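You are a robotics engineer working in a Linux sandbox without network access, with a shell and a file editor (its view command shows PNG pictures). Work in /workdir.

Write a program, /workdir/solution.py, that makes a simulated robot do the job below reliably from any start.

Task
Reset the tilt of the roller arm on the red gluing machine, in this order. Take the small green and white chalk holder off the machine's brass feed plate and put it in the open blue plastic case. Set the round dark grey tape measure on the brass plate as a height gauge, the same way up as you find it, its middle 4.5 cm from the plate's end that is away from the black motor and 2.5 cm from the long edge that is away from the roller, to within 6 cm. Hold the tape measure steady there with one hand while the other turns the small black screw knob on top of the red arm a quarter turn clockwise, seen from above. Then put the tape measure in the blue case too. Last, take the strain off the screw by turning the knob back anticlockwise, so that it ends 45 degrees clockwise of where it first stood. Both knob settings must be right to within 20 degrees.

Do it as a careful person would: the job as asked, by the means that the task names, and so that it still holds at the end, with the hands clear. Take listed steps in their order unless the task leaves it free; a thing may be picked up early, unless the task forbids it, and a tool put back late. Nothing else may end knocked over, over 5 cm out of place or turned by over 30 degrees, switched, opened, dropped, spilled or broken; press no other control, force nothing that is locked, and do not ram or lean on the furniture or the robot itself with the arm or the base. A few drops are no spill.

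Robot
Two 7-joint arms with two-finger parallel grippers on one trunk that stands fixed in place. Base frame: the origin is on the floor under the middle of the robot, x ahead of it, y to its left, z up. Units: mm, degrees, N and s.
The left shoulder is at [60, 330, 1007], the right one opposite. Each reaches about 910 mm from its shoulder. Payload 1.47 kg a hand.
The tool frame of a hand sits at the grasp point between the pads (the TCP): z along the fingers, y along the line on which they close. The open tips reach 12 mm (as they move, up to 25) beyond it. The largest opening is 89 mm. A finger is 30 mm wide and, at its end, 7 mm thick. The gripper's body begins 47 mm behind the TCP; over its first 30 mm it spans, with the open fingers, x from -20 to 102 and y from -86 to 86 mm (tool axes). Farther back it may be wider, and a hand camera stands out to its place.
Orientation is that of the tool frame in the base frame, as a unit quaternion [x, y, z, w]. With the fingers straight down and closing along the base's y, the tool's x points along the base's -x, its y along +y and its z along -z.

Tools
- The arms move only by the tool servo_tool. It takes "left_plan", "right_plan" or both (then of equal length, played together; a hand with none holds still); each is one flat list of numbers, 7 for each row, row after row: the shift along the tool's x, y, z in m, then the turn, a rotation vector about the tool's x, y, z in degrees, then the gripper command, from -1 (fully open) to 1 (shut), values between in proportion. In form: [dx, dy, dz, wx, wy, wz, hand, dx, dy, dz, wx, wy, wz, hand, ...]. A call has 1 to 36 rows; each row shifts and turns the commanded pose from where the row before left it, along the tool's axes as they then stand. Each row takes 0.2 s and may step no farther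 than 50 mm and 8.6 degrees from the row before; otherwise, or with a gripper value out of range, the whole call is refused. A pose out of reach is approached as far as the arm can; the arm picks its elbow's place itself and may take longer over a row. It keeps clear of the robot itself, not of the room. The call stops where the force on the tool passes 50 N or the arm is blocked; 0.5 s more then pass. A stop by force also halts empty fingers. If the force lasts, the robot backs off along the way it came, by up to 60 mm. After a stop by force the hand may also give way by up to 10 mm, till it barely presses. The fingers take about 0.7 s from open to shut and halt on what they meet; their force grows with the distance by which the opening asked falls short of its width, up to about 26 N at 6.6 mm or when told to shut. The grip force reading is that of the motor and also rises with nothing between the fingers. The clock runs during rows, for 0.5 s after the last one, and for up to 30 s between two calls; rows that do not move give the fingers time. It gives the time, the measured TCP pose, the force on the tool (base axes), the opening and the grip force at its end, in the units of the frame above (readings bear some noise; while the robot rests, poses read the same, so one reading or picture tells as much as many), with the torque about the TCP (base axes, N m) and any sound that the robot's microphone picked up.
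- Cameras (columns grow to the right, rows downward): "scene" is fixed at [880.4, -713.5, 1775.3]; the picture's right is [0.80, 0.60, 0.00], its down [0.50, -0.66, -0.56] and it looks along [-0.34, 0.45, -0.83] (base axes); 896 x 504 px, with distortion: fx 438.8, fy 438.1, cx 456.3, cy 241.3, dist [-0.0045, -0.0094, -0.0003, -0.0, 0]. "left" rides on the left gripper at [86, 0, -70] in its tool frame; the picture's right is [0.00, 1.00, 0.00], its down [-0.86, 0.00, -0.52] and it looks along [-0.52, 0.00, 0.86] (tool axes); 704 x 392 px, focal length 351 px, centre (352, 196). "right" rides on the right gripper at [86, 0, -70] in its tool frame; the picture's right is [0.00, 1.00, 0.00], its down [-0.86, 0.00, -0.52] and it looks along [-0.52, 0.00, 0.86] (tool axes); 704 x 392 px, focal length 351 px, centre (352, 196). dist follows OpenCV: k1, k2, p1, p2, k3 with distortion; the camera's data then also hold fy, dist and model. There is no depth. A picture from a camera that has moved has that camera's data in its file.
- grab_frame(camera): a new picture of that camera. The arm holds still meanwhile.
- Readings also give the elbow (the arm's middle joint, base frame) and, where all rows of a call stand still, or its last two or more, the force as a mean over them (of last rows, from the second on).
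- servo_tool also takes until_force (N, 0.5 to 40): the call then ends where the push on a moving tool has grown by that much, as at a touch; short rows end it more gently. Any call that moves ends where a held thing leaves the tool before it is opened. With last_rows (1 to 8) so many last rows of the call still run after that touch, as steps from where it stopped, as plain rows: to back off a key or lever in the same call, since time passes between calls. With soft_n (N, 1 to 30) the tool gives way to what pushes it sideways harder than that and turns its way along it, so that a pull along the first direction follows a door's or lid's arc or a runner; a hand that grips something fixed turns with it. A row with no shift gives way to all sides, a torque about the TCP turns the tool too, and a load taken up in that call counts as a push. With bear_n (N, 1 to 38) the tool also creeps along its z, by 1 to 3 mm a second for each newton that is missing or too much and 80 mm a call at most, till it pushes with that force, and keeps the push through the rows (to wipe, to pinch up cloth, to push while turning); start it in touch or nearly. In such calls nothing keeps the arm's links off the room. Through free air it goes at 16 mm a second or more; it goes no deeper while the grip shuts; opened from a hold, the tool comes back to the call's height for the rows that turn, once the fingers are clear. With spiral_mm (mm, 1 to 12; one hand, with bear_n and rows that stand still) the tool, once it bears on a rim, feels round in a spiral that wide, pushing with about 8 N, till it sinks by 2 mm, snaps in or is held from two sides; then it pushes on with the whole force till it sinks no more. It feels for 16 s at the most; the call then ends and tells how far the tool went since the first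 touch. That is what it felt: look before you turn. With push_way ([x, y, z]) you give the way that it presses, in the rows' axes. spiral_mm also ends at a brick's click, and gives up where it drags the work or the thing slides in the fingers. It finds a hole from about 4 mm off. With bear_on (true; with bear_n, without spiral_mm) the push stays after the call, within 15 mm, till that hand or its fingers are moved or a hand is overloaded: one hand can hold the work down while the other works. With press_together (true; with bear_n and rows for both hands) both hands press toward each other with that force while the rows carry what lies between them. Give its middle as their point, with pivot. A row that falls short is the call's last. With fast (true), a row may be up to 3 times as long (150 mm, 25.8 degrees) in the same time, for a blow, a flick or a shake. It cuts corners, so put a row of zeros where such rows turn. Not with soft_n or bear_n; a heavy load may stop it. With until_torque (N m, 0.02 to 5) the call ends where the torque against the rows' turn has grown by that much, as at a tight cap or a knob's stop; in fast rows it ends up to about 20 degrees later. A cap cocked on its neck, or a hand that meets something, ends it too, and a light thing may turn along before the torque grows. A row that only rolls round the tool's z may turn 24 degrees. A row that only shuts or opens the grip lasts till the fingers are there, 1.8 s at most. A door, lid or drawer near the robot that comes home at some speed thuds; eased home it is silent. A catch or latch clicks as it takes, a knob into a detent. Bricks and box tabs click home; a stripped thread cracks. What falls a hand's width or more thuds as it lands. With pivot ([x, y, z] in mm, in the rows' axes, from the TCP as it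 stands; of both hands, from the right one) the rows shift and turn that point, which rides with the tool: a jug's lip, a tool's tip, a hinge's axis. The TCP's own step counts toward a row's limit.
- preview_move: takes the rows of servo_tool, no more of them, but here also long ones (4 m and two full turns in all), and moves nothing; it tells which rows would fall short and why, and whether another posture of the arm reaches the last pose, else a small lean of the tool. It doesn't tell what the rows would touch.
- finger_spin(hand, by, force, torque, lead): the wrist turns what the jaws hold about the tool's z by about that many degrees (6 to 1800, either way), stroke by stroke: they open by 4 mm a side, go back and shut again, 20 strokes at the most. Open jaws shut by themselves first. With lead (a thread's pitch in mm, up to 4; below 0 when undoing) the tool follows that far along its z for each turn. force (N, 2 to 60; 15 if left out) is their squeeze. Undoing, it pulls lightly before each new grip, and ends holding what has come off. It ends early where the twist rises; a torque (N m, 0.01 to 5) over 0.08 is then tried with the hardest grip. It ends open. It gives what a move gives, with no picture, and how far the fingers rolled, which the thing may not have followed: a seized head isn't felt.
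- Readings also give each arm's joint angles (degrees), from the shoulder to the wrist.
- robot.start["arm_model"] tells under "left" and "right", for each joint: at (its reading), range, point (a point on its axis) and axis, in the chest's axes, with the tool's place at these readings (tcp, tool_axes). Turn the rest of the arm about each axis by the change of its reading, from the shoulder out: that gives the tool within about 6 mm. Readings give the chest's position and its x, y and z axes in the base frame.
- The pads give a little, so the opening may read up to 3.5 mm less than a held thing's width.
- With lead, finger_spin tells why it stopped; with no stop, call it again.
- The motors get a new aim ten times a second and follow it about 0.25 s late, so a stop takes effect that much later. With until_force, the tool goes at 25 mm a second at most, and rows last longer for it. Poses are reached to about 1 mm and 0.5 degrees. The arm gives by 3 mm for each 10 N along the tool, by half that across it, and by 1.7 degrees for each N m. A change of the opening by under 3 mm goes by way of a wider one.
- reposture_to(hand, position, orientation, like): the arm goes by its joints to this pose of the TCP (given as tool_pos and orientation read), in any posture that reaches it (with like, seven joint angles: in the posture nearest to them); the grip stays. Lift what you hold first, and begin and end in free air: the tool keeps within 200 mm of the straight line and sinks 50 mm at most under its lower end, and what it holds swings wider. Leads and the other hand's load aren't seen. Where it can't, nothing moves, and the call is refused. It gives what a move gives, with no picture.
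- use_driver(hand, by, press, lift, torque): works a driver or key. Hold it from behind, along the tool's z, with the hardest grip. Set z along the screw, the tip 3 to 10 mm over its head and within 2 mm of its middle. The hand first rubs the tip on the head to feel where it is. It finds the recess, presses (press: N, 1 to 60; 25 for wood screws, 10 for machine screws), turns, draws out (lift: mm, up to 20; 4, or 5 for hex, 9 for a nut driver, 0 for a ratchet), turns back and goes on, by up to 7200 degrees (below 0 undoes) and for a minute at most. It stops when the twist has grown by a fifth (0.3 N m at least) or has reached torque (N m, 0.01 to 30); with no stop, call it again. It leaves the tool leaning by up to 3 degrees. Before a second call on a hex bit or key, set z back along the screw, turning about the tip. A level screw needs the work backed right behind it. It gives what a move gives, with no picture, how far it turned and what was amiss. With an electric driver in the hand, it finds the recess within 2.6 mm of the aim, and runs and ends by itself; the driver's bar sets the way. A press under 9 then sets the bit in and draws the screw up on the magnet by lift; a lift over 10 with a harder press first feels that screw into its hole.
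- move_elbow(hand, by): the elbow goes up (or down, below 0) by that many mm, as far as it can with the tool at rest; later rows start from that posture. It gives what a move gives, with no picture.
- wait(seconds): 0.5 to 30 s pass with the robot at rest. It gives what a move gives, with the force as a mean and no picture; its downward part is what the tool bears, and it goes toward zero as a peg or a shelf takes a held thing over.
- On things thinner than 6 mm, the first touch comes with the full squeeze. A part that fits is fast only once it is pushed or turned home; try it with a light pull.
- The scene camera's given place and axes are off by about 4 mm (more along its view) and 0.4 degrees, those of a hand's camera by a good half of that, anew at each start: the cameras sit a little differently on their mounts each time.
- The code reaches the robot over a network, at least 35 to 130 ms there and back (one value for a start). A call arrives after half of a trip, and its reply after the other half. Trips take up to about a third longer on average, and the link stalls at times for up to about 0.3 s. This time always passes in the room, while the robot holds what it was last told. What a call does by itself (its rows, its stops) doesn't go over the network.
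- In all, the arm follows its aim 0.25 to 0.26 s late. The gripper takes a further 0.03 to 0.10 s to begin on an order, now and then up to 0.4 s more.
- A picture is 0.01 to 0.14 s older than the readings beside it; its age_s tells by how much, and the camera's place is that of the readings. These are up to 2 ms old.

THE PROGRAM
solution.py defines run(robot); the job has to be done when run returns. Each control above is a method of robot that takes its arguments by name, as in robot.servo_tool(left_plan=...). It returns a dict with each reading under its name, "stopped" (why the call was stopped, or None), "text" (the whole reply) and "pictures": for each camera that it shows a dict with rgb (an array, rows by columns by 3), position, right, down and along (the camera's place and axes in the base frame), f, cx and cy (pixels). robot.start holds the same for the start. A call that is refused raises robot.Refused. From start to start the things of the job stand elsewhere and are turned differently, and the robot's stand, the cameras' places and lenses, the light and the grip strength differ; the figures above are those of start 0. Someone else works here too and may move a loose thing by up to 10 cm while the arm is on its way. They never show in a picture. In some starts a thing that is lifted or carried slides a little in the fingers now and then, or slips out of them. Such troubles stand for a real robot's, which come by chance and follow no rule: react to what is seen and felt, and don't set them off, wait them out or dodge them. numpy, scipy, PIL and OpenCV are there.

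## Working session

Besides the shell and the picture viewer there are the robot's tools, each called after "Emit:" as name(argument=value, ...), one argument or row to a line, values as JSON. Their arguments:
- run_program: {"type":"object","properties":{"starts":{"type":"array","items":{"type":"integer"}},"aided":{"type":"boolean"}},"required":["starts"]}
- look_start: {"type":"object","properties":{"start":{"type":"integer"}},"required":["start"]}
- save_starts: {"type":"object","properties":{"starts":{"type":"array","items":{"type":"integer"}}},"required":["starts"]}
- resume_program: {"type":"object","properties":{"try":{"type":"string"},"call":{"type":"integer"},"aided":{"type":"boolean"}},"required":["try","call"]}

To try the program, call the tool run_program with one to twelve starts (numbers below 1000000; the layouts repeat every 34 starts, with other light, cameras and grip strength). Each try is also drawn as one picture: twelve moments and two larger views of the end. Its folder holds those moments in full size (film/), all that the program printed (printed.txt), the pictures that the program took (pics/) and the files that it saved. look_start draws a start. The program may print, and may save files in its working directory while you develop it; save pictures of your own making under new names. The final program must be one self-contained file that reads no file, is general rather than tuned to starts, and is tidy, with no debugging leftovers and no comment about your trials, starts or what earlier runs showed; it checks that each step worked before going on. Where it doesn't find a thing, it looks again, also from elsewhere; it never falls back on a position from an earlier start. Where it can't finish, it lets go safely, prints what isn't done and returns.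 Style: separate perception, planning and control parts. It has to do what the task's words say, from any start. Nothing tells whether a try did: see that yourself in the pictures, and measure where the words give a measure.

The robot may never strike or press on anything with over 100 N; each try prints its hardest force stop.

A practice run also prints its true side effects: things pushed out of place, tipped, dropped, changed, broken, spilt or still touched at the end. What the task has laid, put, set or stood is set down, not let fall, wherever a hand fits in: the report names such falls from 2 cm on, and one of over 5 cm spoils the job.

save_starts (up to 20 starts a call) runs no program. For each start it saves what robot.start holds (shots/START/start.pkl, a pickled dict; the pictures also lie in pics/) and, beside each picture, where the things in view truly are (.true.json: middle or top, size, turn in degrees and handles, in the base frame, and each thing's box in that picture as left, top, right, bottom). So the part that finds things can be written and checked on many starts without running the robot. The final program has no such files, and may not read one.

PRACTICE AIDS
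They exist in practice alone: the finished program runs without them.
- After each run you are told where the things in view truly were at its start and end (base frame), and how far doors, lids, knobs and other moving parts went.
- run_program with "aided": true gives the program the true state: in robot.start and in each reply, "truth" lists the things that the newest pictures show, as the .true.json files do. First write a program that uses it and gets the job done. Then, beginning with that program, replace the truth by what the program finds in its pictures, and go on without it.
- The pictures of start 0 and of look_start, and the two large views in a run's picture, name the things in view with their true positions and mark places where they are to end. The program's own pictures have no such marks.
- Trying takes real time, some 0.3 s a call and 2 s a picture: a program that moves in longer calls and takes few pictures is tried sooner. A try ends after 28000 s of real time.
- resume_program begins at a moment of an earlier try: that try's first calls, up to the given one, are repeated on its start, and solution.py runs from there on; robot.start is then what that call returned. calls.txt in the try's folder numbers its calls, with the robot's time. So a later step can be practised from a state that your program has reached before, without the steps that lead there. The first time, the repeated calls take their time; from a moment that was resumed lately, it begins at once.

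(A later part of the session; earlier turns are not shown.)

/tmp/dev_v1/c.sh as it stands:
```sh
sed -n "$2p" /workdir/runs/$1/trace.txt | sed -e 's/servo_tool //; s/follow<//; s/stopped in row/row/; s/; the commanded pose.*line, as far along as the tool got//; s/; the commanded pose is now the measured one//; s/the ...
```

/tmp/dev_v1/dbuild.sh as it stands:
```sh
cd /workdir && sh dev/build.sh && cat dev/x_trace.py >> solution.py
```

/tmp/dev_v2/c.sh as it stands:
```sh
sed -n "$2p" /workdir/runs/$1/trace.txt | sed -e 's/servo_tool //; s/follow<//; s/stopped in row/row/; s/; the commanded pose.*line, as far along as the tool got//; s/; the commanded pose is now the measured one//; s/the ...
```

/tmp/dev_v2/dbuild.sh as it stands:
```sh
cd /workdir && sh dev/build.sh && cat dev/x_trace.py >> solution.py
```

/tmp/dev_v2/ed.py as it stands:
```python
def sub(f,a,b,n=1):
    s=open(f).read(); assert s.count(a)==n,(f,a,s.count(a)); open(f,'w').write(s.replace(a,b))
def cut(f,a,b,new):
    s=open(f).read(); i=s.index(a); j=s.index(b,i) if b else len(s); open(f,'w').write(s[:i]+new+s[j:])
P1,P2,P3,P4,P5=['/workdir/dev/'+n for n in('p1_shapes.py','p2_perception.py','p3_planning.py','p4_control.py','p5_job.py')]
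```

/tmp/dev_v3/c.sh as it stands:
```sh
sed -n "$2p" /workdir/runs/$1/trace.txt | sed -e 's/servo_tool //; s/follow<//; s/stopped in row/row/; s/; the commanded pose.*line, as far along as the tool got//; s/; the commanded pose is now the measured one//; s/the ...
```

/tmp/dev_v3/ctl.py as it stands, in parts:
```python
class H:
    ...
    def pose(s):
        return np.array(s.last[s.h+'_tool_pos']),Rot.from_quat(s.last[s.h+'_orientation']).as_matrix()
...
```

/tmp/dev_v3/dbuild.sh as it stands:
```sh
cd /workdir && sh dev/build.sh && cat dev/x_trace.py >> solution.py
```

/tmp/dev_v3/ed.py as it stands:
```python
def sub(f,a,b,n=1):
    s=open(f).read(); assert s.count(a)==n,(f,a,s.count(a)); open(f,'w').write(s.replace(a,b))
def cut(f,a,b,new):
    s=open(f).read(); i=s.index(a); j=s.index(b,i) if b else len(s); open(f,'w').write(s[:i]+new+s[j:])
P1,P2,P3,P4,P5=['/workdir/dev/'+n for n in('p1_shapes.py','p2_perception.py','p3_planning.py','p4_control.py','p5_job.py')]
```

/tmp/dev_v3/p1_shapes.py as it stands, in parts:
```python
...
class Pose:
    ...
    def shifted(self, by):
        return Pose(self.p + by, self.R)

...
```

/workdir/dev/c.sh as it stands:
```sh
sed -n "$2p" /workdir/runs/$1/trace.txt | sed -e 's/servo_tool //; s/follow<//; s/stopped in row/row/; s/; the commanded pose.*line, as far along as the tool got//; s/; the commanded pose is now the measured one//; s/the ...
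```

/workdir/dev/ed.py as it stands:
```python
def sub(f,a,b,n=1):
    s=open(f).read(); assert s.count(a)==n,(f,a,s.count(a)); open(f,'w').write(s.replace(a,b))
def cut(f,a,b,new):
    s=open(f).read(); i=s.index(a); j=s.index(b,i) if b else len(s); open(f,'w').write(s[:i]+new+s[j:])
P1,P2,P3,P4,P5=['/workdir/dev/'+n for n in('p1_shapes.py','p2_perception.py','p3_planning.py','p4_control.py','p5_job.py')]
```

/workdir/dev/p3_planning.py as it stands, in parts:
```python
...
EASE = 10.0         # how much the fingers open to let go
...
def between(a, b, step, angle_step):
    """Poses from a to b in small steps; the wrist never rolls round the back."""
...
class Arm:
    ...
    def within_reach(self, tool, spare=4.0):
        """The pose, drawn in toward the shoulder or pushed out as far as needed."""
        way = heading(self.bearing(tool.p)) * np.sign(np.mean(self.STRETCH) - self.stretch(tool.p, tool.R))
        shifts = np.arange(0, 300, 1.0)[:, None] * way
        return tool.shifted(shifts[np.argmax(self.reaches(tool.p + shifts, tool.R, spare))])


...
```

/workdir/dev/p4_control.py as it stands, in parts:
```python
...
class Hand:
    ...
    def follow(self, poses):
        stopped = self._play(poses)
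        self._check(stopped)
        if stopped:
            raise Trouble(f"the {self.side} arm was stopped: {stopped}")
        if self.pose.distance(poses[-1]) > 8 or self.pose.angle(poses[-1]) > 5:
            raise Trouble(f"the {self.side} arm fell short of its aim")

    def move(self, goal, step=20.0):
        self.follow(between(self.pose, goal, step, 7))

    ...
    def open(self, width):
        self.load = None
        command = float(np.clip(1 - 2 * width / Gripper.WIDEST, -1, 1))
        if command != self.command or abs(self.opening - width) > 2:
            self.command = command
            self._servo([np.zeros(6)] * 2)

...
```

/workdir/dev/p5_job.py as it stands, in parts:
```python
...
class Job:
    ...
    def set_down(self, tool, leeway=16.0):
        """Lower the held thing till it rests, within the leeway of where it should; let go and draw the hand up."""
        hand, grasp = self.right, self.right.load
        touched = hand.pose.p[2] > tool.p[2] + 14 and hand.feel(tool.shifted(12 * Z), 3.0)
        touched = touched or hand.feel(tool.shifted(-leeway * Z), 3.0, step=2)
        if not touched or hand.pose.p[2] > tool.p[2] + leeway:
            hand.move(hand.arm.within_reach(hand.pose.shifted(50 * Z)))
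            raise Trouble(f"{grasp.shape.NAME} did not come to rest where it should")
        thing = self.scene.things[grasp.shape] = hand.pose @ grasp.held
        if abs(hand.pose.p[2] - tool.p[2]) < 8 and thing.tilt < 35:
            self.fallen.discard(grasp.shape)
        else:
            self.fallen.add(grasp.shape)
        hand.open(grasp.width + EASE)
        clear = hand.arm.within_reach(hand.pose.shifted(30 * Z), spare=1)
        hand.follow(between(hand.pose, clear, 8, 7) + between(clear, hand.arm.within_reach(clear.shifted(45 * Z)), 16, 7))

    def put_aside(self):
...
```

Emit:
run_program(
  starts=[11,13,15,16,17,18,19,21],
  aided=true,
)

```text
start 11: the program ran to its end; ended at 547 s after 261 calls; force stops 0; side effects: none; picture: runs/022_start11/film.png
truly, at the start (base frame, mm): chalk holder middle [756.0, -410.0, 887.0], turned -11.0 degrees; blue case top [439.0, -16.0, 724.0], turned -4.0 degrees; tape measure middle [564.0, -137.0, 753.0], turned -112.0 degrees; brass feed plate top [779.0, -416.0, 881.0], turned -135.0 degrees; roller gap knob middle [883.0, -554.0, 963.0], turned to -0.0 degrees (shut -180.0, open 540.0)
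truly, at the end (base frame, mm): chalk holder middle [430.0, 10.0, 729.0], turned 37.0 degrees; tape measure middle [442.0, -32.0, 757.0], turned -144.0 degrees; brass feed plate top [779.0, -416.0, 881.0], turned -135.0 degrees; roller gap knob middle [883.0, -554.0, 963.0], turned to 41.9 degrees (shut -180.0, open 540.0); size 43 right insole middle [517.0, -680.0, 888.0]
truly, parts that move: roller gap knob turns from -180 (shut) to 540 (open) degrees: -0 at the start, -0.2 to 87.9 on the way, 41.9 at the end; pressure roller turns from 0 (shut) to 360 (open) degrees: 0 at the start, 0 to 0 on the way, -0 at the end; gap screw slides from -3 (shut) to 7 (open) mm: -0 at the start, -0 to -0 on the way, -0 at the end; glue roller turns from 0 (shut) to 360 (open) degrees: 0 at the start, 0 to 0 on the way, 0 at the end; glue valve turns from 65 (shut) to 0 (open) degrees: 65 at the start, 65 to 65 on the way, 65 at the end; pressure arm turns from 0 (shut) to 14 (open) degrees: -0 at the start, -0 to 0.5 on the way, 0.2 at the end
Trouble: the tape measure slipped out of the fingers
The job is done.

start 13: the program ran to its end; ended at 429 s after 222 calls; force stops 0; side effects: none; picture: runs/022_start13/film.png
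truly, at the start (base frame, mm): chalk holder middle [764.0, -375.0, 887.0], turned 126.0 degrees; blue case top [573.0, 111.0, 724.0], turned 22.0 degrees; tape measure middle [449.0, -198.0, 753.0], turned 48.0 degrees; brass feed plate top [779.0, -416.0, 881.0], turned -135.0 degrees; roller gap knob middle [883.0, -554.0, 963.0], turned to -0.0 degrees (shut -180.0, open 540.0)
truly, at the end (base frame, mm): chalk holder middle [556.0, 126.0, 729.0], turned -139.0 degrees; blue case top [574.0, 111.0, 724.0], turned 21.0 degrees; tape measure middle [578.0, 88.0, 757.0], turned 42.0 degrees; brass feed plate top [779.0, -416.0, 881.0], turned -135.0 degrees; roller gap knob middle [883.0, -554.0, 963.0], turned to 44.0 degrees (shut -180.0, open 540.0)
truly, parts that move: roller gap knob turns from -180 (shut) to 540 (open) degrees: -0 at the start, -0.3 to 88.9 on the way, 44 at the end; pressure roller turns from 0 (shut) to 360 (open) degrees: 0 at the start, 0 to 0 on the way, -0 at the end; gap screw slides from -3 (shut) to 7 (open) mm: -0 at the start, -0 to 1 on the way, 0.5 at the end; glue roller turns from 0 (shut) to 360 (open) degrees: 0 at the start, 0 to 0 on the way, 0 at the end; glue valve turns from 65 (shut) to 0 (open) degrees: 65 at the start, 65 to 65 on the way, 65 at the end; pressure arm turns from 0 (shut) to 14 (open) degrees: -0 at the start, -0 to 0.5 on the way, 0.2 at the end
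The job is done.

start 15: the program ran to its end; ended at 428 s after 223 calls; force stops 0; side effects: none; picture: runs/022_start15/film.png
truly, at the start (base frame, mm): chalk holder middle [750.0, -394.0, 887.0], turned -142.0 degrees; blue case top [506.0, -35.0, 724.0], turned -128.0 degrees; tape measure middle [325.0, -126.0, 753.0], turned -55.0 degrees; brass feed plate top [779.0, -416.0, 881.0], turned -135.0 degrees; roller gap knob middle [883.0, -554.0, 963.0], turned to -0.0 degrees (shut -180.0, open 540.0)
truly, at the end (base frame, mm): chalk holder middle [514.0, -56.0, 729.0], turned -148.0 degrees; blue case top [506.0, -35.0, 724.0], turned -128.0 degrees; tape measure middle [487.0, -13.0, 757.0], turned -128.0 degrees; brass feed plate top [779.0, -416.0, 881.0], turned -135.0 degrees; roller gap knob middle [883.0, -554.0, 963.0], turned to 42.7 degrees (shut -180.0, open 540.0); size 43 right insole middle [517.0, -680.0, 888.0]
truly, parts that move: roller gap knob turns from -180 (shut) to 540 (open) degrees: -0 at the start, -0 to 88 on the way, 42.7 at the end; pressure roller turns from 0 (shut) to 360 (open) degrees: 0 at the start, 0 to 0 on the way, 0 at the end; glue roller turns from 0 (shut) to 360 (open) degrees: 0 at the start, 0 to 0 on the way, 0 at the end; glue valve turns from 65 (shut) to 0 (open) degrees: 65 at the start, 65 to 65 on the way, 65 at the end; pressure arm turns from 0 (shut) to 14 (open) degrees: -0 at the start, -0 to 0.5 on the way, 0.2 at the end; gap screw slides from -3 (shut) to 7 (open) mm: -0 at the start, -0 to -0 on the way, -0 at the end
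Trouble: the chalk holder does not show where it was seen
The job is done.

start 16: the program ran to its end; ended at 397 s after 208 calls; force stops 0; side effects: none; picture: runs/022_start16/film.png
truly, at the start (base frame, mm): chalk holder middle [837.0, -326.0, 884.0], turned -45.0 degrees; blue case top [548.0, -40.0, 724.0], turned -112.0 degrees; tape measure middle [338.0, -151.0, 753.0], turned -6.0 degrees; brass feed plate top [779.0, -416.0, 881.0], turned -135.0 degrees; roller gap knob middle [883.0, -554.0, 963.0], turned to -0.0 degrees (shut -180.0, open 540.0)
truly, at the end (base frame, mm): chalk holder middle [521.0, -21.0, 729.0], turned 95.0 degrees; blue case top [543.0, -41.0, 724.0], turned -112.0 degrees; tape measure middle [569.0, -57.0, 757.0], turned 57.0 degrees; roller gap knob middle [883.0, -554.0, 963.0], turned to 43.5 degrees (shut -180.0, open 540.0)
truly, parts that move: roller gap knob turns from -180 (shut) to 540 (open) degrees: -0 at the start, -0 to 87.8 on the way, 43.5 at the end; pressure roller turns from 0 (shut) to 360 (open) degrees: 0 at the start, 0 to 0 on the way, -0 at the end; gap screw slides from -3 (shut) to 7 (open) mm: -0 at the start, -0 to 1 on the way, 0.5 at the end; glue roller turns from 0 (shut) to 360 (open) degrees: 0 at the start, 0 to 0 on the way, 0 at the end; glue valve turns from 65 (shut) to 0 (open) degrees: 65 at the start, 65 to 65 on the way, 65 at the end; pressure arm turns from 0 (shut) to 14 (open) degrees: -0 at the start, -0 to 0.5 on the way, 0.2 at the end
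The job is done.

start 17: the program ran to its end; ended at 431 s after 223 calls; force stops 0; side effects: none; picture: runs/022_start17/film.png
truly, at the start (base frame, mm): chalk holder middle [819.0, -459.0, 887.0], turned 112.0 degrees; blue case top [516.0, -65.0, 724.0], turned -113.0 degrees; tape measure middle [371.0, -124.0, 753.0], turned 136.0 degrees; brass feed plate top [779.0, -416.0, 881.0], turned -135.0 degrees; roller gap knob middle [883.0, -554.0, 963.0], turned to -0.0 degrees (shut -180.0, open 540.0)
truly, at the end (base frame, mm): chalk holder middle [495.0, -47.0, 729.0], turned -151.0 degrees; blue case top [516.0, -65.0, 724.0], turned -113.0 degrees; tape measure middle [530.0, -75.0, 757.0], turned -153.0 degrees; brass feed plate top [779.0, -416.0, 881.0], turned -135.0 degrees; roller gap knob middle [883.0, -554.0, 963.0], turned to 43.7 degrees (shut -180.0, open 540.0)
truly, parts that move: roller gap knob turns from -180 (shut) to 540 (open) degrees: -0 at the start, -0 to 88.6 on the way, 43.7 at the end; pressure roller turns from 0 (shut) to 360 (open) degrees: 0 at the start, 0 to 0 on the way, 0 at the end; gap screw slides from -3 (shut) to 7 (open) mm: -0 at the start, -0 to 1 on the way, 0.5 at the end; glue roller turns from 0 (shut) to 360 (open) degrees: 0 at the start, 0 to 0 on the way, 0 at the end; glue valve turns from 65 (shut) to 0 (open) degrees: 65 at the start, 65 to 65 on the way, 65 at the end; pressure arm turns from 0 (shut) to 14 (open) degrees: -0 at the start, -0 to 0.5 on the way, 0.2 at the end
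Trouble: the tape measure slipped out of the fingers
The job is done.

start 18: the program ran to its end; ended at 397 s after 207 calls; force stops 0; side effects: none; picture: runs/022_start18/film.png
truly, at the start (base frame, mm): chalk holder middle [728.0, -440.0, 887.0], turned -56.0 degrees; blue case top [651.0, 88.0, 724.0], turned -100.0 degrees; tape measure middle [420.0, -103.0, 753.0], turned 77.0 degrees; brass feed plate top [743.0, -452.0, 881.0], turned -135.0 degrees; roller gap knob middle [847.0, -590.0, 963.0], turned to -0.0 degrees (shut -180.0, open 540.0)
truly, at the end (base frame, mm): chalk holder middle [672.0, 102.0, 729.0], turned -40.0 degrees; blue case top [651.0, 88.0, 724.0], turned -100.0 degrees; tape measure middle [632.0, 65.0, 757.0], turned -10.0 degrees; brass feed plate top [743.0, -452.0, 881.0], turned -135.0 degrees; roller gap knob middle [847.0, -589.0, 963.0], turned to 44.3 degrees (shut -180.0, open 540.0)
truly, parts that move: roller gap knob turns from -180 (shut) to 540 (open) degrees: -0 at the start, -0 to 88.9 on the way, 44.3 at the end; pressure roller turns from 0 (shut) to 360 (open) degrees: 0 at the start, 0 to 0 on the way, -0 at the end; gap screw slides from -3 (shut) to 7 (open) mm: -0 at the start, -0 to -0 on the way, -0 at the end; glue roller turns from 0 (shut) to 360 (open) degrees: 0 at the start, 0 to 0 on the way, 0 at the end; glue valve turns from 65 (shut) to 0 (open) degrees: 65 at the start, 65 to 65 on the way, 65 at the end; pressure arm turns from 0 (shut) to 14 (open) degrees: -0 at the start, -0 to 0.5 on the way, 0.2 at the end; gluer switch turns from -45 (shut) to 45 (open) degrees: -45 at the start, -45 to -45 on the way, -45 at the end
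The job is done.

start 19: the program ran to its end; ended at 440 s after 218 calls; force stops 0; side effects: none; picture: runs/022_start19/film.png
truly, at the start (base frame, mm): chalk holder middle [785.0, -493.0, 887.0], turned -54.0 degrees; blue case top [626.0, 127.0, 724.0], turned 63.0 degrees; tape measure middle [632.0, -85.0, 753.0], turned -11.0 degrees; brass feed plate top [743.0, -452.0, 881.0], turned -135.0 degrees; roller gap knob middle [847.0, -590.0, 963.0], turned to -0.0 degrees (shut -180.0, open 540.0)
truly, at the end (base frame, mm): chalk holder middle [609.0, 141.0, 729.0], turned 32.0 degrees; blue case top [626.0, 127.0, 724.0], turned 63.0 degrees; tape measure middle [644.0, 115.0, 757.0], turned 43.0 degrees; brass feed plate top [743.0, -452.0, 881.0], turned -135.0 degrees; roller gap knob middle [847.0, -589.0, 963.0], turned to 45.6 degrees (shut -180.0, open 540.0)
truly, parts that move: roller gap knob turns from -180 (shut) to 540 (open) degrees: -0 at the start, -0 to 90.3 on the way, 45.6 at the end; pressure roller turns from 0 (shut) to 360 (open) degrees: 0 at the start, 0 to 0 on the way, -0 at the end; gap screw slides from -3 (shut) to 7 (open) mm: -0 at the start, -0 to -0 on the way, -0 at the end; glue roller turns from 0 (shut) to 360 (open) degrees: 0 at the start, 0 to 0 on the way, 0 at the end; glue valve turns from 65 (shut) to 0 (open) degrees: 65 at the start, 65 to 65 on the way, 65 at the end; pressure arm turns from 0 (shut) to 14 (open) degrees: -0 at the start, -0 to 0.5 on the way, 0.3 at the end
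The job is done.

start 21: the program ran to its end; ended at 413 s after 215 calls; force stops 0; side effects: none; picture: runs/022_start21/film.png
truly, at the start (base frame, mm): chalk holder middle [814.0, -438.0, 887.0], turned 160.0 degrees; blue case top [586.0, -85.0, 724.0], turned 11.0 degrees; tape measure middle [501.0, 12.0, 753.0], turned -138.0 degrees; brass feed plate top [779.0, -416.0, 881.0], turned -135.0 degrees; roller gap knob middle [883.0, -554.0, 963.0], turned to -0.0 degrees (shut -180.0, open 540.0)
truly, at the end (base frame, mm): chalk holder middle [587.0, -59.0, 729.0], turned -149.0 degrees; blue case top [586.0, -85.0, 724.0], turned 11.0 degrees; tape measure middle [593.0, -108.0, 757.0], turned -150.0 degrees; brass feed plate top [779.0, -416.0, 881.0], turned -135.0 degrees; roller gap knob middle [883.0, -554.0, 963.0], turned to 44.9 degrees (shut -180.0, open 540.0)
truly, parts that move: roller gap knob turns from -180 (shut) to 540 (open) degrees: -0 at the start, -0.3 to 89.8 on the way, 44.9 at the end; pressure roller turns from 0 (shut) to 360 (open) degrees: 0 at the start, 0 to 0 on the way, -0 at the end; gap screw slides from -3 (shut) to 7 (open) mm: -0 at the start, -0 to 1 on the way, 0.5 at the end; glue roller turns from 0 (shut) to 360 (open) degrees: 0 at the start, 0 to 0 on the way, 0 at the end; glue valve turns from 65 (shut) to 0 (open) degrees: 65 at the start, 65 to 65 on the way, 65 at the end; pressure arm turns from 0 (shut) to 14 (open) degrees: -0 at the start, -0 to 0.5 on the way, 0.3 at the end
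The job is done.
```

View /workdir/runs/022_start11/film.png

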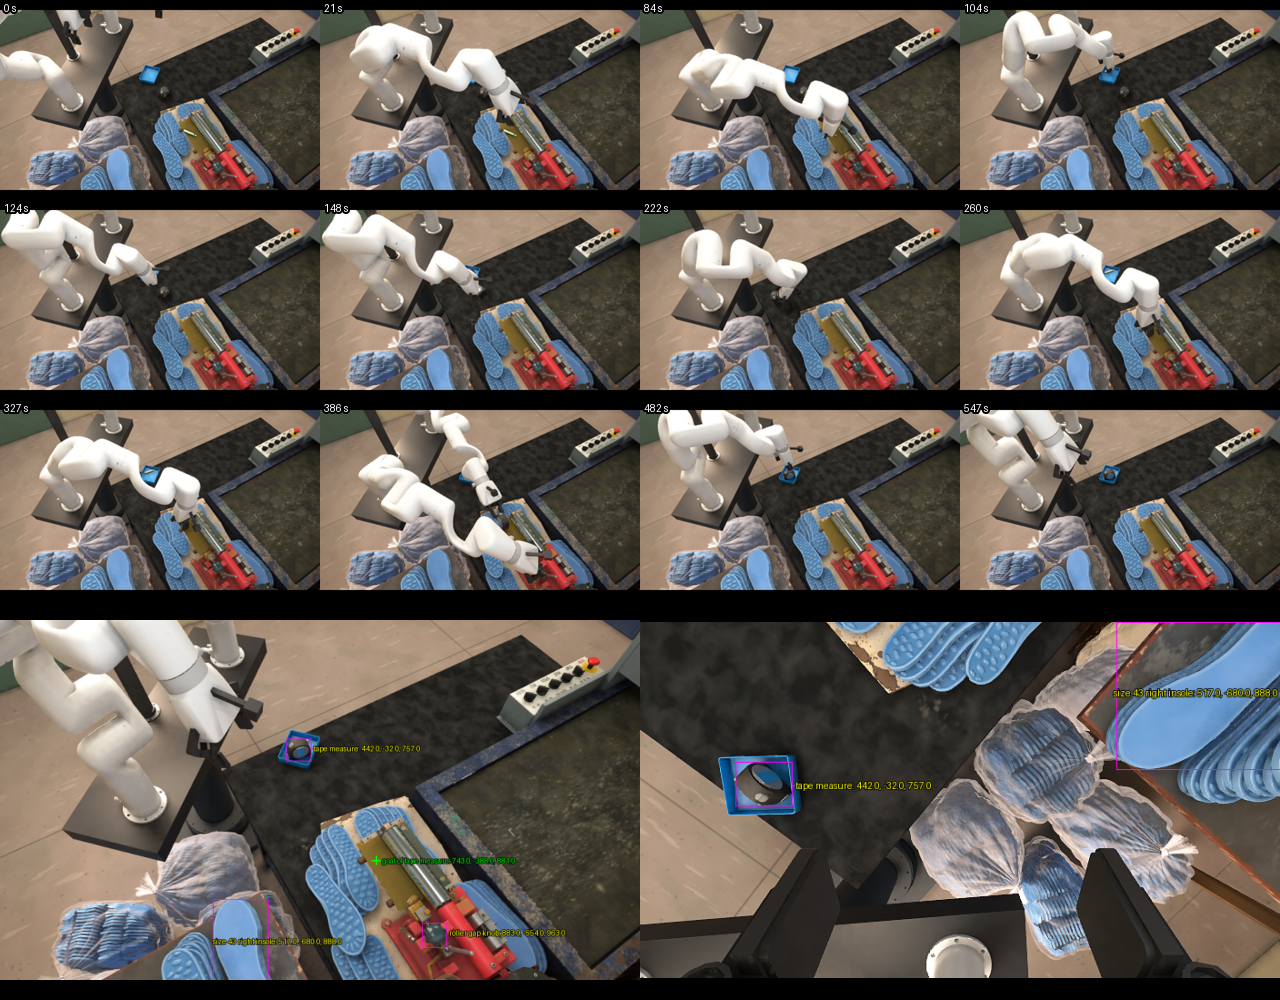

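```bash
cd /workdir; python dev/s.py 022_start11 140 240 | cut -c1-200; echo; python dev/s.py 022_start16 0 60 | cut -c1-200; grep -o '^[0-9]* .*\[blue [^]]*\] y[-0-9]*' runs/022_start16/trace.txt | sed 's/ .*\[blue/ /' | awk '{k=$2$3$4; if(k!=p)print; p=k}'
```

```text
141 knob -0.0 | 149 shut<hold_gauge<gauged_turn t357.3 [676, -329, 914] o31.8   
163 knob 29.6 | 177 knob 57.8 | 191 knob 87.9 | 199 find Case e2/-180; find Chalk e2/0
201 find Tape e2/0
204 cf Tape e2/0 s0.72
209 cf Tape e2/-1 s0.73
210 shut<grip<fetch_tape t460.9 [712, -367, 938] o31.9   
213 cf Case e1/-180 s0.96
216 cf Case e1/-180 s0.93
218 feel<set_down<stow t476.5 [442, -32, 782] o31.9   STOP stopped in row 8 (right hand): TOUCH
225 find Tape e2/0; cf Case e2/-180 s0.96
227 knob 87.9 | 234 set_knob<ease_knob t501.8 [882, -554, 967] o45.9 [-13.7, -0.3, 0.4]  
239 knob 64.7 | 

17 find Case e1/-180; find Tape e1/1; find Chalk NONE true[837.0, -326.0, 884.0] y-45.0 t0
19 find Chalk e1/1
22 cf Chalk e1/1 s0.78
27 cf Chalk e2/0 s0.62
28 shut<grip<fetch_chalk t81.3 [818, -304, 908] o12.0   
31 cf Case e1/-180 s0.97
35 cf Case e1/-180 s0.96
37 feel<set_down<stow t99.5 [526, -50, 754] o12.0   STOP stopped in row 8 (right hand): TOUCH
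46 find Chalk e1/0; cf Case e1/-180 s0.98
48 find Tape e0/0
51 cf Tape e1/0 s0.71
55 cf Tape e1/-1 s0.65
56 shut<grip<fetch_tape t134.2 [339, -152, 768] o31.8   

4   [548.0, -40.0, 724.0] y-112
46   [543.0, -41.0, 724.0] y-112
```

```bash
cd /workdir && sh dev/c.sh 022_start16 31,46 200
```

```text
31 look<last_look<stow [chalk [525, -23, 820] y95 t5] [blue [548, -40, 724] y-112] [tape [338, -151, 753] y-6 t1]
32 move<settle<stow R n=5 d=[-20. -2.6 39.5] g=1.00 | t=93.1 p=[527.1, -48.5, 798.5] F=[0.9, 0.2, -1] o=12
33 move<settle<stow R n=1 d=[-0.4 -0.5 -1.3] g=1.00 | t=93.9 p=[525.7, -49.2, 799.6] F=[-0.1, -0.7, -0.5] o=12
34 move<settle<stow R n=1 d=[-0.5 0.9 0.1] g=1.00 | t=94.6 p=[527.3, -49.2, 799.4] F=[0.2, 0.2, -0.7] o=12
35 look<last_look<stow [chalk [527, -20, 776] y95 t5] [blue [548, -40, 724] y-112] [tape [338, -151, 753] y-6 t1]
36 feel<set_down<stow R n=9 d=[-16.8 -3.7 28.2] g=1.00 uf=3 | t=97.2 p=[526.4, -50.2, 766.9] F=[0.5, -0.2, 1.3] o=12
37 feel<set_down<stow R n=15 d=[-13.7 -2.3 25. ] g=1.00 uf=3 | t=99.5 p=[526.1, -49.6, 754] F=[0.1, 0.4, -0.8] o=12 STOP row 8 TOUCH
38 has_load<feel<set_down<stow wait | t=100.6 p=[526.1, -49.5, 754] F=[0.1, 0.5, -0.1] o=12 Lo=89 LF=[0.1, 0.1, 0]
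39 open<set_down<stow R n=2 d=[0. 0. 0.] g=0.51 | t=101.8 p=[526.3, -49.4, 754.5] F=[-0.2, 0.7, 0.9] o=22.1
40 set_down<stow R n=7 d=[ 37.4 6.9 -64.7] g=0.51 | t=103.7 p=[526.2, -50.8, 828.6] F=[0.6, 0.4, -0.2] o=22.1
41 travel<LOC<is_stowed move_elbow | t=105.2 p=[525.8, -49.5, 828.6] F=[-0.6, -0.2, -0.4] o=22.1 J=[-12, 24, 38, 124, 30, 26, -100]
42 travel<LOC R n=16 d=[-106.3 122.5 -440.4] g=0.51 | t=109.1 p=[439.1, -361.3, 1198.4] F=[-0.1, -0.4, 0.3] o=22.1 J=[-39, -34, 22, 113, 17, 80, -14]
43 swing<LOC<is_stowed reposture_to | t=110.5 p=[438.5, -363.2, 1196.6] F=[0, 0.4, -0.8] o=22.1 J=[-5, -31, 0, 114, 0, 77, 0]
44 travel<LOC R n=14 d=[ 21. -240.4 343.3] g=0.51 | t=114.1 p=[506.6, -71.8, 893.7] F=[-0.6, 0.9, -0.2] o=22.1 J=[16, 4, 12, 132, 23, 27, -23]
45 open<LOC<is_stowed R n=2 d=[0. 0. 0.] g=-1.00 | t=115.6 p=[506.5, -71.6, 893.7] F=[-0.1, 0.4, 0.3] o=88.8
46 look<LOC<is_stowed [chalk [521, -21, 729] y95 t0] [blue [543, -41, 724] y-112] [tape [338, -151, 753] y-6 t1]
```

```bash
cd /workdir/dev && python - <<'E'
from ed import *
sub(P5,'''        hand.open(grasp.width + EASE)
        clear = hand.arm.within_reach(hand.pose.shifted(30 * Z), spare=1)
        hand.follow(between(hand.pose, clear, 8, 7) + between(clear, hand.arm.within_reach(clear.shifted(45 * Z)), 16, 7))
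''','''        if grasp.shape is Chalk:                      # the finger tips are down too, and would drag the case
            hand.move(hand.pose.shifted(1.5 * Z))
        hand.open(grasp.width + EASE)
        clear = hand.arm.within_reach(hand.pose.shifted(30 * Z), spare=1)
        above = hand.arm.within_reach(clear.shifted(45 * Z))
        hand.follow(between(hand.pose, clear, 8, 7) + between(clear, above, 16, 7))
''')
E
cd /workdir; sh dev/dbuild.sh
```

```text
(no output)
```

Emit:
run_program(
  starts=[24,25,26,27,28,29,30,32,33],
  aided=true,
)

```text
start 24: the program ran to its end; ended at 442 s after 217 calls; force stops 0; side effects: none; picture: runs/023_start24/film.png
truly, at the start (base frame, mm): chalk holder middle [746.0, -379.0, 887.0], turned -116.0 degrees; blue case top [683.0, 57.0, 724.0], turned 66.0 degrees; tape measure middle [451.0, -41.0, 753.0], turned -39.0 degrees; brass feed plate top [779.0, -416.0, 881.0], turned -135.0 degrees; roller gap knob middle [883.0, -554.0, 963.0], turned to -0.0 degrees (shut -180.0, open 540.0)
truly, at the end (base frame, mm): chalk holder middle [699.0, 38.0, 729.0], turned -154.0 degrees; blue case top [683.0, 57.0, 724.0], turned 66.0 degrees; tape measure middle [671.0, 68.0, 757.0], turned 27.0 degrees; brass feed plate top [779.0, -416.0, 881.0], turned -135.0 degrees; roller gap knob middle [883.0, -554.0, 963.0], turned to 46.9 degrees (shut -180.0, open 540.0)
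truly, parts that move: roller gap knob turns from -180 (shut) to 540 (open) degrees: -0 at the start, -0.1 to 90.6 on the way, 46.9 at the end; pressure roller turns from 0 (shut) to 360 (open) degrees: 0 at the start, 0 to 0 on the way, 0 at the end; gap screw slides from -3 (shut) to 7 (open) mm: -0 at the start, -0 to 1 on the way, 0.5 at the end; glue roller turns from 0 (shut) to 360 (open) degrees: 0 at the start, 0 to 0 on the way, 0 at the end; glue valve turns from 65 (shut) to 0 (open) degrees: 65 at the start, 65 to 65 on the way, 65 at the end; pressure arm turns from 0 (shut) to 14 (open) degrees: -0 at the start, -0 to 0.5 on the way, 0.3 at the end
The job is done.

start 25: the program ran to its end; ended at 429 s after 226 calls; force stops 0; side effects: none; picture: runs/023_start25/film.png
truly, at the start (base frame, mm): chalk holder middle [781.0, -399.0, 887.0], turned 131.0 degrees; blue case top [513.0, -168.0, 724.0], turned -173.0 degrees; tape measure middle [391.0, -95.0, 753.0], turned 84.0 degrees; brass feed plate top [779.0, -416.0, 881.0], turned -135.0 degrees; roller gap knob middle [882.0, -554.0, 963.0], turned to -0.0 degrees (shut -180.0, open 540.0)
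truly, at the end (base frame, mm): chalk holder middle [520.0, -187.0, 729.0], turned -155.0 degrees; blue case top [513.0, -168.0, 724.0], turned -173.0 degrees; tape measure middle [506.0, -138.0, 757.0], turned 17.0 degrees; brass feed plate top [779.0, -416.0, 881.0], turned -135.0 degrees; roller gap knob middle [883.0, -554.0, 963.0], turned to 44.2 degrees (shut -180.0, open 540.0)
truly, parts that move: roller gap knob turns from -180 (shut) to 540 (open) degrees: -0 at the start, -0 to 88.6 on the way, 44.2 at the end; pressure roller turns from 0 (shut) to 360 (open) degrees: 0 at the start, 0 to 0.1 on the way, 0.1 at the end; gap screw slides from -3 (shut) to 7 (open) mm: -0 at the start, -0 to 1 on the way, 0.5 at the end; glue roller turns from 0 (shut) to 360 (open) degrees: 0 at the start, 0 to 0 on the way, 0 at the end; glue valve turns from 65 (shut) to 0 (open) degrees: 65 at the start, 65 to 65 on the way, 65 at the end; pressure arm turns from 0 (shut) to 14 (open) degrees: -0 at the start, -0 to 0.5 on the way, 0.2 at the end
The job is done.

start 26: the program ran to its end; ended at 461 s after 230 calls; force stops 1, the hardest at 50 N; side effects: none; picture: runs/023_start26/film.png
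truly, at the start (base frame, mm): chalk holder middle [778.0, -432.0, 887.0], turned 107.0 degrees; blue case top [738.0, 101.0, 724.0], turned 104.0 degrees; tape measure middle [442.0, -63.0, 753.0], turned -148.0 degrees; brass feed plate top [779.0, -416.0, 881.0], turned -135.0 degrees; roller gap knob middle [883.0, -554.0, 963.0], turned to -0.0 degrees (shut -180.0, open 540.0)
truly, at the end (base frame, mm): chalk holder middle [749.0, 128.0, 729.0], turned 166.0 degrees; blue case top [738.0, 100.0, 724.0], turned 104.0 degrees; tape measure middle [744.0, 75.0, 757.0], turned -166.0 degrees; roller gap knob middle [883.0, -554.0, 963.0], turned to 43.3 degrees (shut -180.0, open 540.0)
truly, parts that move: roller gap knob turns from -180 (shut) to 540 (open) degrees: -0 at the start, -0.3 to 88 on the way, 43.3 at the end; pressure roller turns from 0 (shut) to 360 (open) degrees: 0 at the start, 0 to 0 on the way, 0 at the end; gap screw slides from -3 (shut) to 7 (open) mm: -0 at the start, -0 to -0 on the way, -0 at the end; glue roller turns from 0 (shut) to 360 (open) degrees: 0 at the start, 0 to 0 on the way, 0 at the end; glue valve turns from 65 (shut) to 0 (open) degrees: 65 at the start, 65 to 65 on the way, 65 at the end; pressure arm turns from 0 (shut) to 14 (open) degrees: -0 at the start, -0 to 0.5 on the way, 0.2 at the end
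Trouble: the right arm was stopped: stopped in row 4 (right hand): the force on the tool passed its limit at 50 N (the readings are from after the stop); the commanded pose is now the measured one
Trouble: the tape measure slipped out of the fingers
The job is done.

start 27: the program ran to its end; ended at 503 s after 255 calls; force stops 0; side effects: none; picture: runs/023_start27/film.png
truly, at the start (base frame, mm): chalk holder middle [741.0, -380.0, 887.0], turned -45.0 degrees; blue case top [608.0, 16.0, 724.0], turned 117.0 degrees; tape measure middle [408.0, -156.0, 753.0], turned 151.0 degrees; brass feed plate top [779.0, -416.0, 881.0], turned -135.0 degrees; roller gap knob middle [883.0, -554.0, 963.0], turned to -0.0 degrees (shut -180.0, open 540.0)
truly, at the end (base frame, mm): chalk holder middle [633.0, 18.0, 729.0], turned 76.0 degrees; blue case top [608.0, 16.0, 724.0], turned 117.0 degrees; tape measure middle [593.0, 12.0, 757.0], turned -102.0 degrees; brass feed plate top [779.0, -416.0, 881.0], turned -135.0 degrees; roller gap knob middle [883.0, -554.0, 963.0], turned to 42.1 degrees (shut -180.0, open 540.0)
truly, parts that move: roller gap knob turns from -180 (shut) to 540 (open) degrees: -0 at the start, -0 to 87.1 on the way, 42.1 at the end; pressure roller turns from 0 (shut) to 360 (open) degrees: 0 at the start, 0 to 0 on the way, 0 at the end; gap screw slides from -3 (shut) to 7 (open) mm: -0 at the start, -0 to 1 on the way, 0.5 at the end; glue roller turns from 0 (shut) to 360 (open) degrees: 0 at the start, 0 to 0 on the way, 0 at the end; glue valve turns from 65 (shut) to 0 (open) degrees: 65 at the start, 65 to 65 on the way, 65 at the end; pressure arm turns from 0 (shut) to 14 (open) degrees: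 -0 at the start, -0 to 0.5 on the way, 0.2 at the end
Trouble: the chalk holder does not show where it was seen
Trouble: the tape measure did not come to rest where it should
The job is done.

start 28: the program ran to its end; ended at 393 s after 209 calls; force stops 0; side effects: none; picture: runs/023_start28/film.png
truly, at the start (base frame, mm): chalk holder middle [749.0, -470.0, 887.0], turned -5.0 degrees; blue case top [527.0, 15.0, 724.0], turned 172.0 degrees; tape measure middle [396.0, -73.0, 753.0], turned -94.0 degrees; brass feed plate top [743.0, -452.0, 881.0], turned -135.0 degrees; roller gap knob middle [847.0, -590.0, 963.0], turned to -0.0 degrees (shut -180.0, open 540.0)
truly, at the end (base frame, mm): chalk holder middle [540.0, -6.0, 729.0], turned 42.0 degrees; blue case top [527.0, 15.0, 724.0], turned 172.0 degrees; tape measure middle [522.0, 28.0, 757.0], turned -138.0 degrees; brass feed plate top [743.0, -452.0, 881.0], turned -135.0 degrees; roller gap knob middle [847.0, -589.0, 963.0], turned to 44.9 degrees (shut -180.0, open 540.0)
truly, parts that move: roller gap knob turns from -180 (shut) to 540 (open) degrees: -0 at the start, -0 to 89.9 on the way, 44.9 at the end; pressure roller turns from 0 (shut) to 360 (open) degrees: 0 at the start, 0 to 0 on the way, 0 at the end; gap screw slides from -3 (shut) to 7 (open) mm: -0 at the start, -0 to 1 on the way, 0.5 at the end; glue roller turns from 0 (shut) to 360 (open) degrees: 0 at the start, 0 to 0 on the way, 0 at the end; glue valve turns from 65 (shut) to 0 (open) degrees: 65 at the start, 65 to 65 on the way, 65 at the end; pressure arm turns from 0 (shut) to 14 (open) degrees: -0 at the start, -0 to 0.5 on the way, 0.3 at the end
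The job is done.

start 29: the program ran to its end; ended at 419 s after 221 calls; force stops 0; side effects: none; picture: runs/023_start29/film.png
truly, at the start (base frame, mm): chalk holder middle [710.0, -424.0, 887.0], turned 68.0 degrees; blue case top [639.0, 0.0, 724.0], turned -69.0 degrees; tape measure middle [329.0, -214.0, 753.0], turned -148.0 degrees; brass feed plate top [743.0, -452.0, 881.0], turned -135.0 degrees; roller gap knob middle [847.0, -590.0, 963.0], turned to -0.0 degrees (shut -180.0, open 540.0)
truly, at the end (base frame, mm): chalk holder middle [617.0, 7.0, 729.0], turned 61.0 degrees; blue case top [639.0, 0.0, 724.0], turned -69.0 degrees; tape measure middle [655.0, -1.0, 757.0], turned -120.0 degrees; brass feed plate top [743.0, -452.0, 881.0], turned -135.0 degrees; roller gap knob middle [847.0, -589.0, 963.0], turned to 45.0 degrees (shut -180.0, open 540.0)
truly, parts that move: roller gap knob turns from -180 (shut) to 540 (open) degrees: -0 at the start, -0 to 89.1 on the way, 45 at the end; pressure roller turns from 0 (shut) to 360 (open) degrees: 0 at the start, 0 to 0 on the way, -0 at the end; gap screw slides from -3 (shut) to 7 (open) mm: -0 at the start, -0 to 1 on the way, 0.5 at the end; glue roller turns from 0 (shut) to 360 (open) degrees: 0 at the start, 0 to 0 on the way, 0 at the end; glue valve turns from 65 (shut) to 0 (open) degrees: 65 at the start, 65 to 65 on the way, 65 at the end; pressure arm turns from 0 (shut) to 14 (open) degrees: -0 at the start, -0 to 0.5 on the way, 0.3 at the end
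Trouble: the right arm fell short of its aim
The job is done.

start 30: the program ran to its end; ended at 462 s after 237 calls; force stops 0; side effects: none; picture: runs/023_start30/film.png
truly, at the start (base frame, mm): chalk holder middle [799.0, -466.0, 887.0], turned -53.0 degrees; blue case top [629.0, 77.0, 724.0], turned 8.0 degrees; tape measure middle [571.0, -55.0, 753.0], turned 17.0 degrees; brass feed plate top [779.0, -416.0, 881.0], turned -135.0 degrees; roller gap knob middle [883.0, -554.0, 963.0], turned to -0.0 degrees (shut -180.0, open 540.0)
truly, at the end (base frame, mm): chalk holder middle [622.0, 103.0, 729.0], turned 40.0 degrees; blue case top [629.0, 77.0, 724.0], turned 8.0 degrees; tape measure middle [635.0, 59.0, 757.0], turned 38.0 degrees; brass feed plate top [779.0, -416.0, 881.0], turned -135.0 degrees; roller gap knob middle [883.0, -554.0, 963.0], turned to 43.2 degrees (shut -180.0, open 540.0)
truly, parts that move: roller gap knob turns from -180 (shut) to 540 (open) degrees: -0 at the start, -0.2 to 87.7 on the way, 43.2 at the end; pressure roller turns from 0 (shut) to 360 (open) degrees: 0 at the start, 0 to 0 on the way, -0 at the end; gap screw slides from -3 (shut) to 7 (open) mm: -0 at the start, -0 to 1 on the way, 0.5 at the end; glue roller turns from 0 (shut) to 360 (open) degrees: 0 at the start, 0 to 0 on the way, 0 at the end; glue valve turns from 65 (shut) to 0 (open) degrees: 65 at the start, 65 to 65 on the way, 65 at the end; pressure arm turns from 0 (shut) to 14 (open) degrees: -0 at the start, -0 to 0.5 on the way, 0.2 at the end
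Trouble: the chalk holder does not show where it was seen
The job is done.

start 32: the program ran to its end; ended at 410 s after 211 calls; force stops 0; side effects: none; picture: runs/023_start32/film.png
truly, at the start (base frame, mm): chalk holder middle [717.0, -429.0, 887.0], turned -134.0 degrees; blue case top [442.0, -165.0, 724.0], turned -39.0 degrees; tape measure middle [386.0, -25.0, 753.0], turned -118.0 degrees; brass feed plate top [743.0, -452.0, 881.0], turned -135.0 degrees; roller gap knob middle [847.0, -590.0, 963.0], turned to -0.0 degrees (shut -180.0, open 540.0)
truly, at the end (base frame, mm): chalk holder middle [440.0, -140.0, 729.0], turned -168.0 degrees; blue case top [442.0, -165.0, 724.0], turned -39.0 degrees; tape measure middle [440.0, -178.0, 757.0], turned -168.0 degrees; brass feed plate top [743.0, -452.0, 881.0], turned -135.0 degrees; roller gap knob middle [847.0, -589.0, 963.0], turned to 45.5 degrees (shut -180.0, open 540.0)
truly, parts that move: roller gap knob turns from -180 (shut) to 540 (open) degrees: -0 at the start, -0.3 to 89.6 on the way, 45.5 at the end; pressure roller turns from 0 (shut) to 360 (open) degrees: 0 at the start, 0 to 0 on the way, -0 at the end; gap screw slides from -3 (shut) to 7 (open) mm: -0 at the start, -0 to 1 on the way, 0.5 at the end; glue roller turns from 0 (shut) to 360 (open) degrees: 0 at the start, 0 to 0 on the way, 0 at the end; glue valve turns from 65 (shut) to 0 (open) degrees: 65 at the start, 65 to 65 on the way, 65 at the end; pressure arm turns from 0 (shut) to 14 (open) degrees: -0 at the start, -0 to 0.5 on the way, 0.3 at the end
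Trouble: the chalk holder does not show where it was seen
The job is done.

start 33: the program ran to its end; ended at 602 s after 319 calls; force stops 0; side effects: none; picture: runs/023_start33/film.png
truly, at the start (base frame, mm): chalk holder middle [827.0, -459.0, 887.0], turned -148.0 degrees; blue case top [521.0, 59.0, 724.0], turned -102.0 degrees; tape measure middle [330.0, -80.0, 753.0], turned 5.0 degrees; brass feed plate top [779.0, -416.0, 881.0], turned -135.0 degrees; roller gap knob middle [883.0, -554.0, 963.0], turned to -0.0 degrees (shut -180.0, open 540.0)
truly, at the end (base frame, mm): chalk holder middle [544.0, 46.0, 729.0], turned -134.0 degrees; blue case top [521.0, 62.0, 724.0], turned -102.0 degrees; tape measure middle [503.0, 68.0, 757.0], turned 48.0 degrees; brass feed plate top [779.0, -416.0, 881.0], turned -135.0 degrees; roller gap knob middle [883.0, -554.0, 963.0], turned to 43.1 degrees (shut -180.0, open 540.0)
truly, parts that move: roller gap knob turns from -180 (shut) to 540 (open) degrees: -0 at the start, -0 to 88.2 on the way, 43.1 at the end; pressure roller turns from 0 (shut) to 360 (open) degrees: 0 at the start, 0 to 0 on the way, 0 at the end; gap screw slides from -3 (shut) to 7 (open) mm: -0 at the start, -0 to 1 on the way, 0.5 at the end; glue roller turns from 0 (shut) to 360 (open) degrees: 0 at the start, 0 to 0 on the way, 0 at the end; glue valve turns from 65 (shut) to 0 (open) degrees: 65 at the start, 65 to 65 on the way, 65 at the end; pressure arm turns from 0 (shut) to 14 (open) degrees: -0 at the start, -0 to 0.5 on the way, 0.2 at the end
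Trouble: the chalk holder does not show where it was seen
Trouble: the tape measure slipped out of the fingers
Trouble: the tape measure did not come to rest where it should
Trouble: the tape measure did not come to rest where it should
The job is done.
```

```bash
cd /workdir; python dev/s.py 023_start26 | cut -c1-220 | head -60
```

```text
17 find Case e2/0; find Tape e1/1; find Chalk e0/0
19 find Chalk e0/0
22 cf Chalk e1/0 s0.76
27 cf Chalk e2/-1 s0.70
28 shut<grip<fetch_chalk t84.2 [777, -438, 909] o12.4   
31 cf Case e1/0 s0.91
34 cf Case e1/0 s0.90
36 feel<set_down<stow t104.5 [746, 111, 754] o12.0   STOP stopped in row 11 (right hand): TOUCH
44 find Chalk e1/0; cf Case e1/0 s0.98
46 find Tape e2/0
50 cf Tape e1/0 s0.76
53 cf Tape e1/0 s0.70
54 shut<grip<fetch_tape t134.2 [441, -62, 769] o32.1   
57 travel<carry<set_gauge t139.3 [463, -87, 812] o24.7   STOP stopped in row 4 (right hand): the force on the tool passed its limit at 50 N (the re
67 find Tape e1/0
70 find Tape e1/0; find_fallen Tape e1/0
74 cf Tape e1/0 s0.74
78 cf Tape e1/0 s0.71
79 shut<grip<fetch_tape t183.3 [441, -68, 769] o32.0   
83 feel<set_down<set_gauge t196.2 [738, -394, 930] o32.0   STOP stopped in row 9 (right hand): TOUCH
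90 find Tape e2/1
92 find Tape e1/0
95 cf Tape e1/0 s0.78
99 cf Tape e1/-1 s0.83
100 shut<grip<fetch_tape t224.5 [737, -394, 938] o31.9   
103 feel<set_down<offer_gauge t229.8 [712, -368, 939] o31.9   STOP stopped in row 9 (right hand): TOUCH
110 find Tape e2/1
112 knob -0.0 | 118 shut<hold_gauge<gauged_turn t262.9 [676, -328, 913] o31.8   
132 knob 30.0 | 146 knob 59.4 | 161 knob 88.0 | 169 find Case e0/0; find Chalk e1/0
171 find Tape e2/0
174 cf Tape e1/0 s0.72
178 cf Tape e1/-1 s0.79
179 shut<grip<fetch_tape t371.4 [713, -366, 938] o32.1   
182 cf Case e0/0 s0.97
185 cf Case e0/0 s0.96
187 feel<set_down<stow t388.2 [741, 74, 780] o32.1   STOP stopped in row 10 (right hand): TOUCH
193 find Tape e2/0; cf Case e1/0 s0.98
196 knob 88.0 | 208 knob 65.9 | 216 set_knob<ease_knob t435.3 [882, -554, 966] o45.7 [-7.3, -0.7, -0.2]  
222 knob 43.3 | 224 find Chalk e1/0; cf Case e0/0 s0.98
227 find Tape e2/0; cf Case e1/0 s0.98
```

```bash
cd /workdir && sh dev/c.sh 023_start26 49,67 260; sed -n 55,60p runs/023_start26/calls.txt | cut -c1-600
```

```text
49 travel<grip<fetch_tape<set_gauge R n=4 d=[ 23.1 -19.3 96. ] g=-0.35 | t=126.4 p=[440.7, -63, 834.1] F=[-0.2, 0.1, 1.1] o=59.8 J=[4, 12, 32, 128, -10, 42, 10]
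50 look<last_look<grip<fetch_tape<set_gauge [chalk [749, 128, 729] y166 t0] [blue [738, 100, 724] y104] [tape [442, -63, 753] y-148 t1]
51 feel<grip<fetch_tape<set_gauge R n=14 d=[ 0.5 -0.3 52.3] g=-0.35 uf=4 | t=130.2 p=[440.6, -63.3, 781.9] F=[-0.2, 0.5, 0.2] o=59.8
52 feel<grip<fetch_tape<set_gauge R n=7 d=[ 0.7 -0.5 13.1] g=-0.35 uf=4 | t=132.2 p=[440.6, -62.4, 768.7] F=[0.8, 0, -0.2] o=59.8
53 look<last_look<grip<fetch_tape<set_gauge [chalk [749, 128, 729] y166 t0] [blue [738, 100, 724] y104] [tape [442, -63, 753] y-148 t1]
54 shut<grip<fetch_tape<set_gauge R n=3 d=[0. 0. 0.] g=1.00 | t=134.2 p=[441.3, -61.9, 769.4] F=[1, -0.9, 2.1] o=32.1
55 lift<set_gauge R n=9 d=[ 0.6 -0.2 -80. ] g=1.00 | t=136.7 p=[440.4, -61.4, 848.1] F=[0.5, 0.8, -2.8] o=32.1
56 travel<carry<set_gauge move_elbow | t=137.6 p=[440.7, -61.3, 848.5] F=[1, 0.5, -3.1] o=32.1 J=[4, 10, 32, 127, -7, 44, 8]
57 travel<carry<set_gauge R n=25 d=[ 335.9 203.9 -122.7] g=1.00 | t=139.3 p=[463.1, -86.9, 812.3] F=[0, -0.6, 0.1] o=24.7 J=[4, 16, 28, 127, -11, 39, 15] STOP row 4 the force on the tool passed its limit at 50 N (the readings are from after the stop)
58 has_load<travel<carry<set_gauge wait | t=140.4 p=[462.6, -87, 812] F=[-0.6, 0, 0] o=29.7 J=[4, 16, 28, 128, -11, 39, 14] Lo=88.7 LF=[0.2, -0.3, 0.4]
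59 travel<carry<put_aside move_elbow | t=141.8 p=[462.6, -87, 812] F=[0.1, -0.7, 0.1] o=29.7 J=[4, 16, 28, 128, -11, 39, 14]
60 travel<carry<put_aside R n=2 d=[-12.2 -10.3 -12.3] g=1.00 | t=142.8 p=[447.1, -83.9, 823.9] F=[-0.2, -0.6, 0] o=0 J=[2, 12, 30, 130, -9, 40, 7]
61 has_load<travel<carry<put_aside wait | t=143.9 p=[447.6, -83.6, 824.3] F=[0.8, -0.7, -0.7] o=0 J=[2, 12, 30, 130, -9, 40, 7] Lo=88.7 LF=[0.2, -0.8, 0.3]
62 travel<carry<put_aside R n=1 d=[ 0. -0. -20.] g=1.00 | t=144.8 p=[447.6, -83.5, 844.1] F=[0.5, 0.3, -0.8] o=0 J=[2, 10, 31, 129, -7, 43, 5]
63 travel<carry<put_aside R n=1 d=[ 0.1 -0.1 -40. ] g=1.00 | t=145.6 p=[447.6, -84.5, 884.4] F=[0, 0.6, 0.4] o=0 J=[1, 4, 32, 127, -3, 49, 2]
64 travel<LOC<set_gauge move_elbow | t=146.6 p=[447.7, -84.1, 884.1] F=[-1.3, 0.1, -0.7] o=0 J=[1, 5, 32, 127, -3, 49, 2]
65 travel<LOC R n=4 d=[-42.7 26.8 -40.2] g=1.00 | t=148 p=[421.5, -133.8, 915.8] F=[0.3, -0.6, -0.8] o=0 J=[6, -20, 20, 152, 37, 30, -34]
66 open<LOC<set_gauge R n=2 d=[0. 0. 0.] g=-1.00 | t=149.7 p=[421.6, -133.6, 915.7] F=[1.3, 0.4, 0.2] o=88.8
67 look<LOC<set_gauge [chalk [749, 128, 729] y166 t0] [blue [738, 100, 724] y104] [tape [441, -67, 753] y-147 t1]
55 136.7 s servo_tool
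56 137.6 s move_elbow
57 139.3 s servo_tool
58 140.4 s wait
59 141.8 s move_elbow
60 142.8 s servo_tool
```

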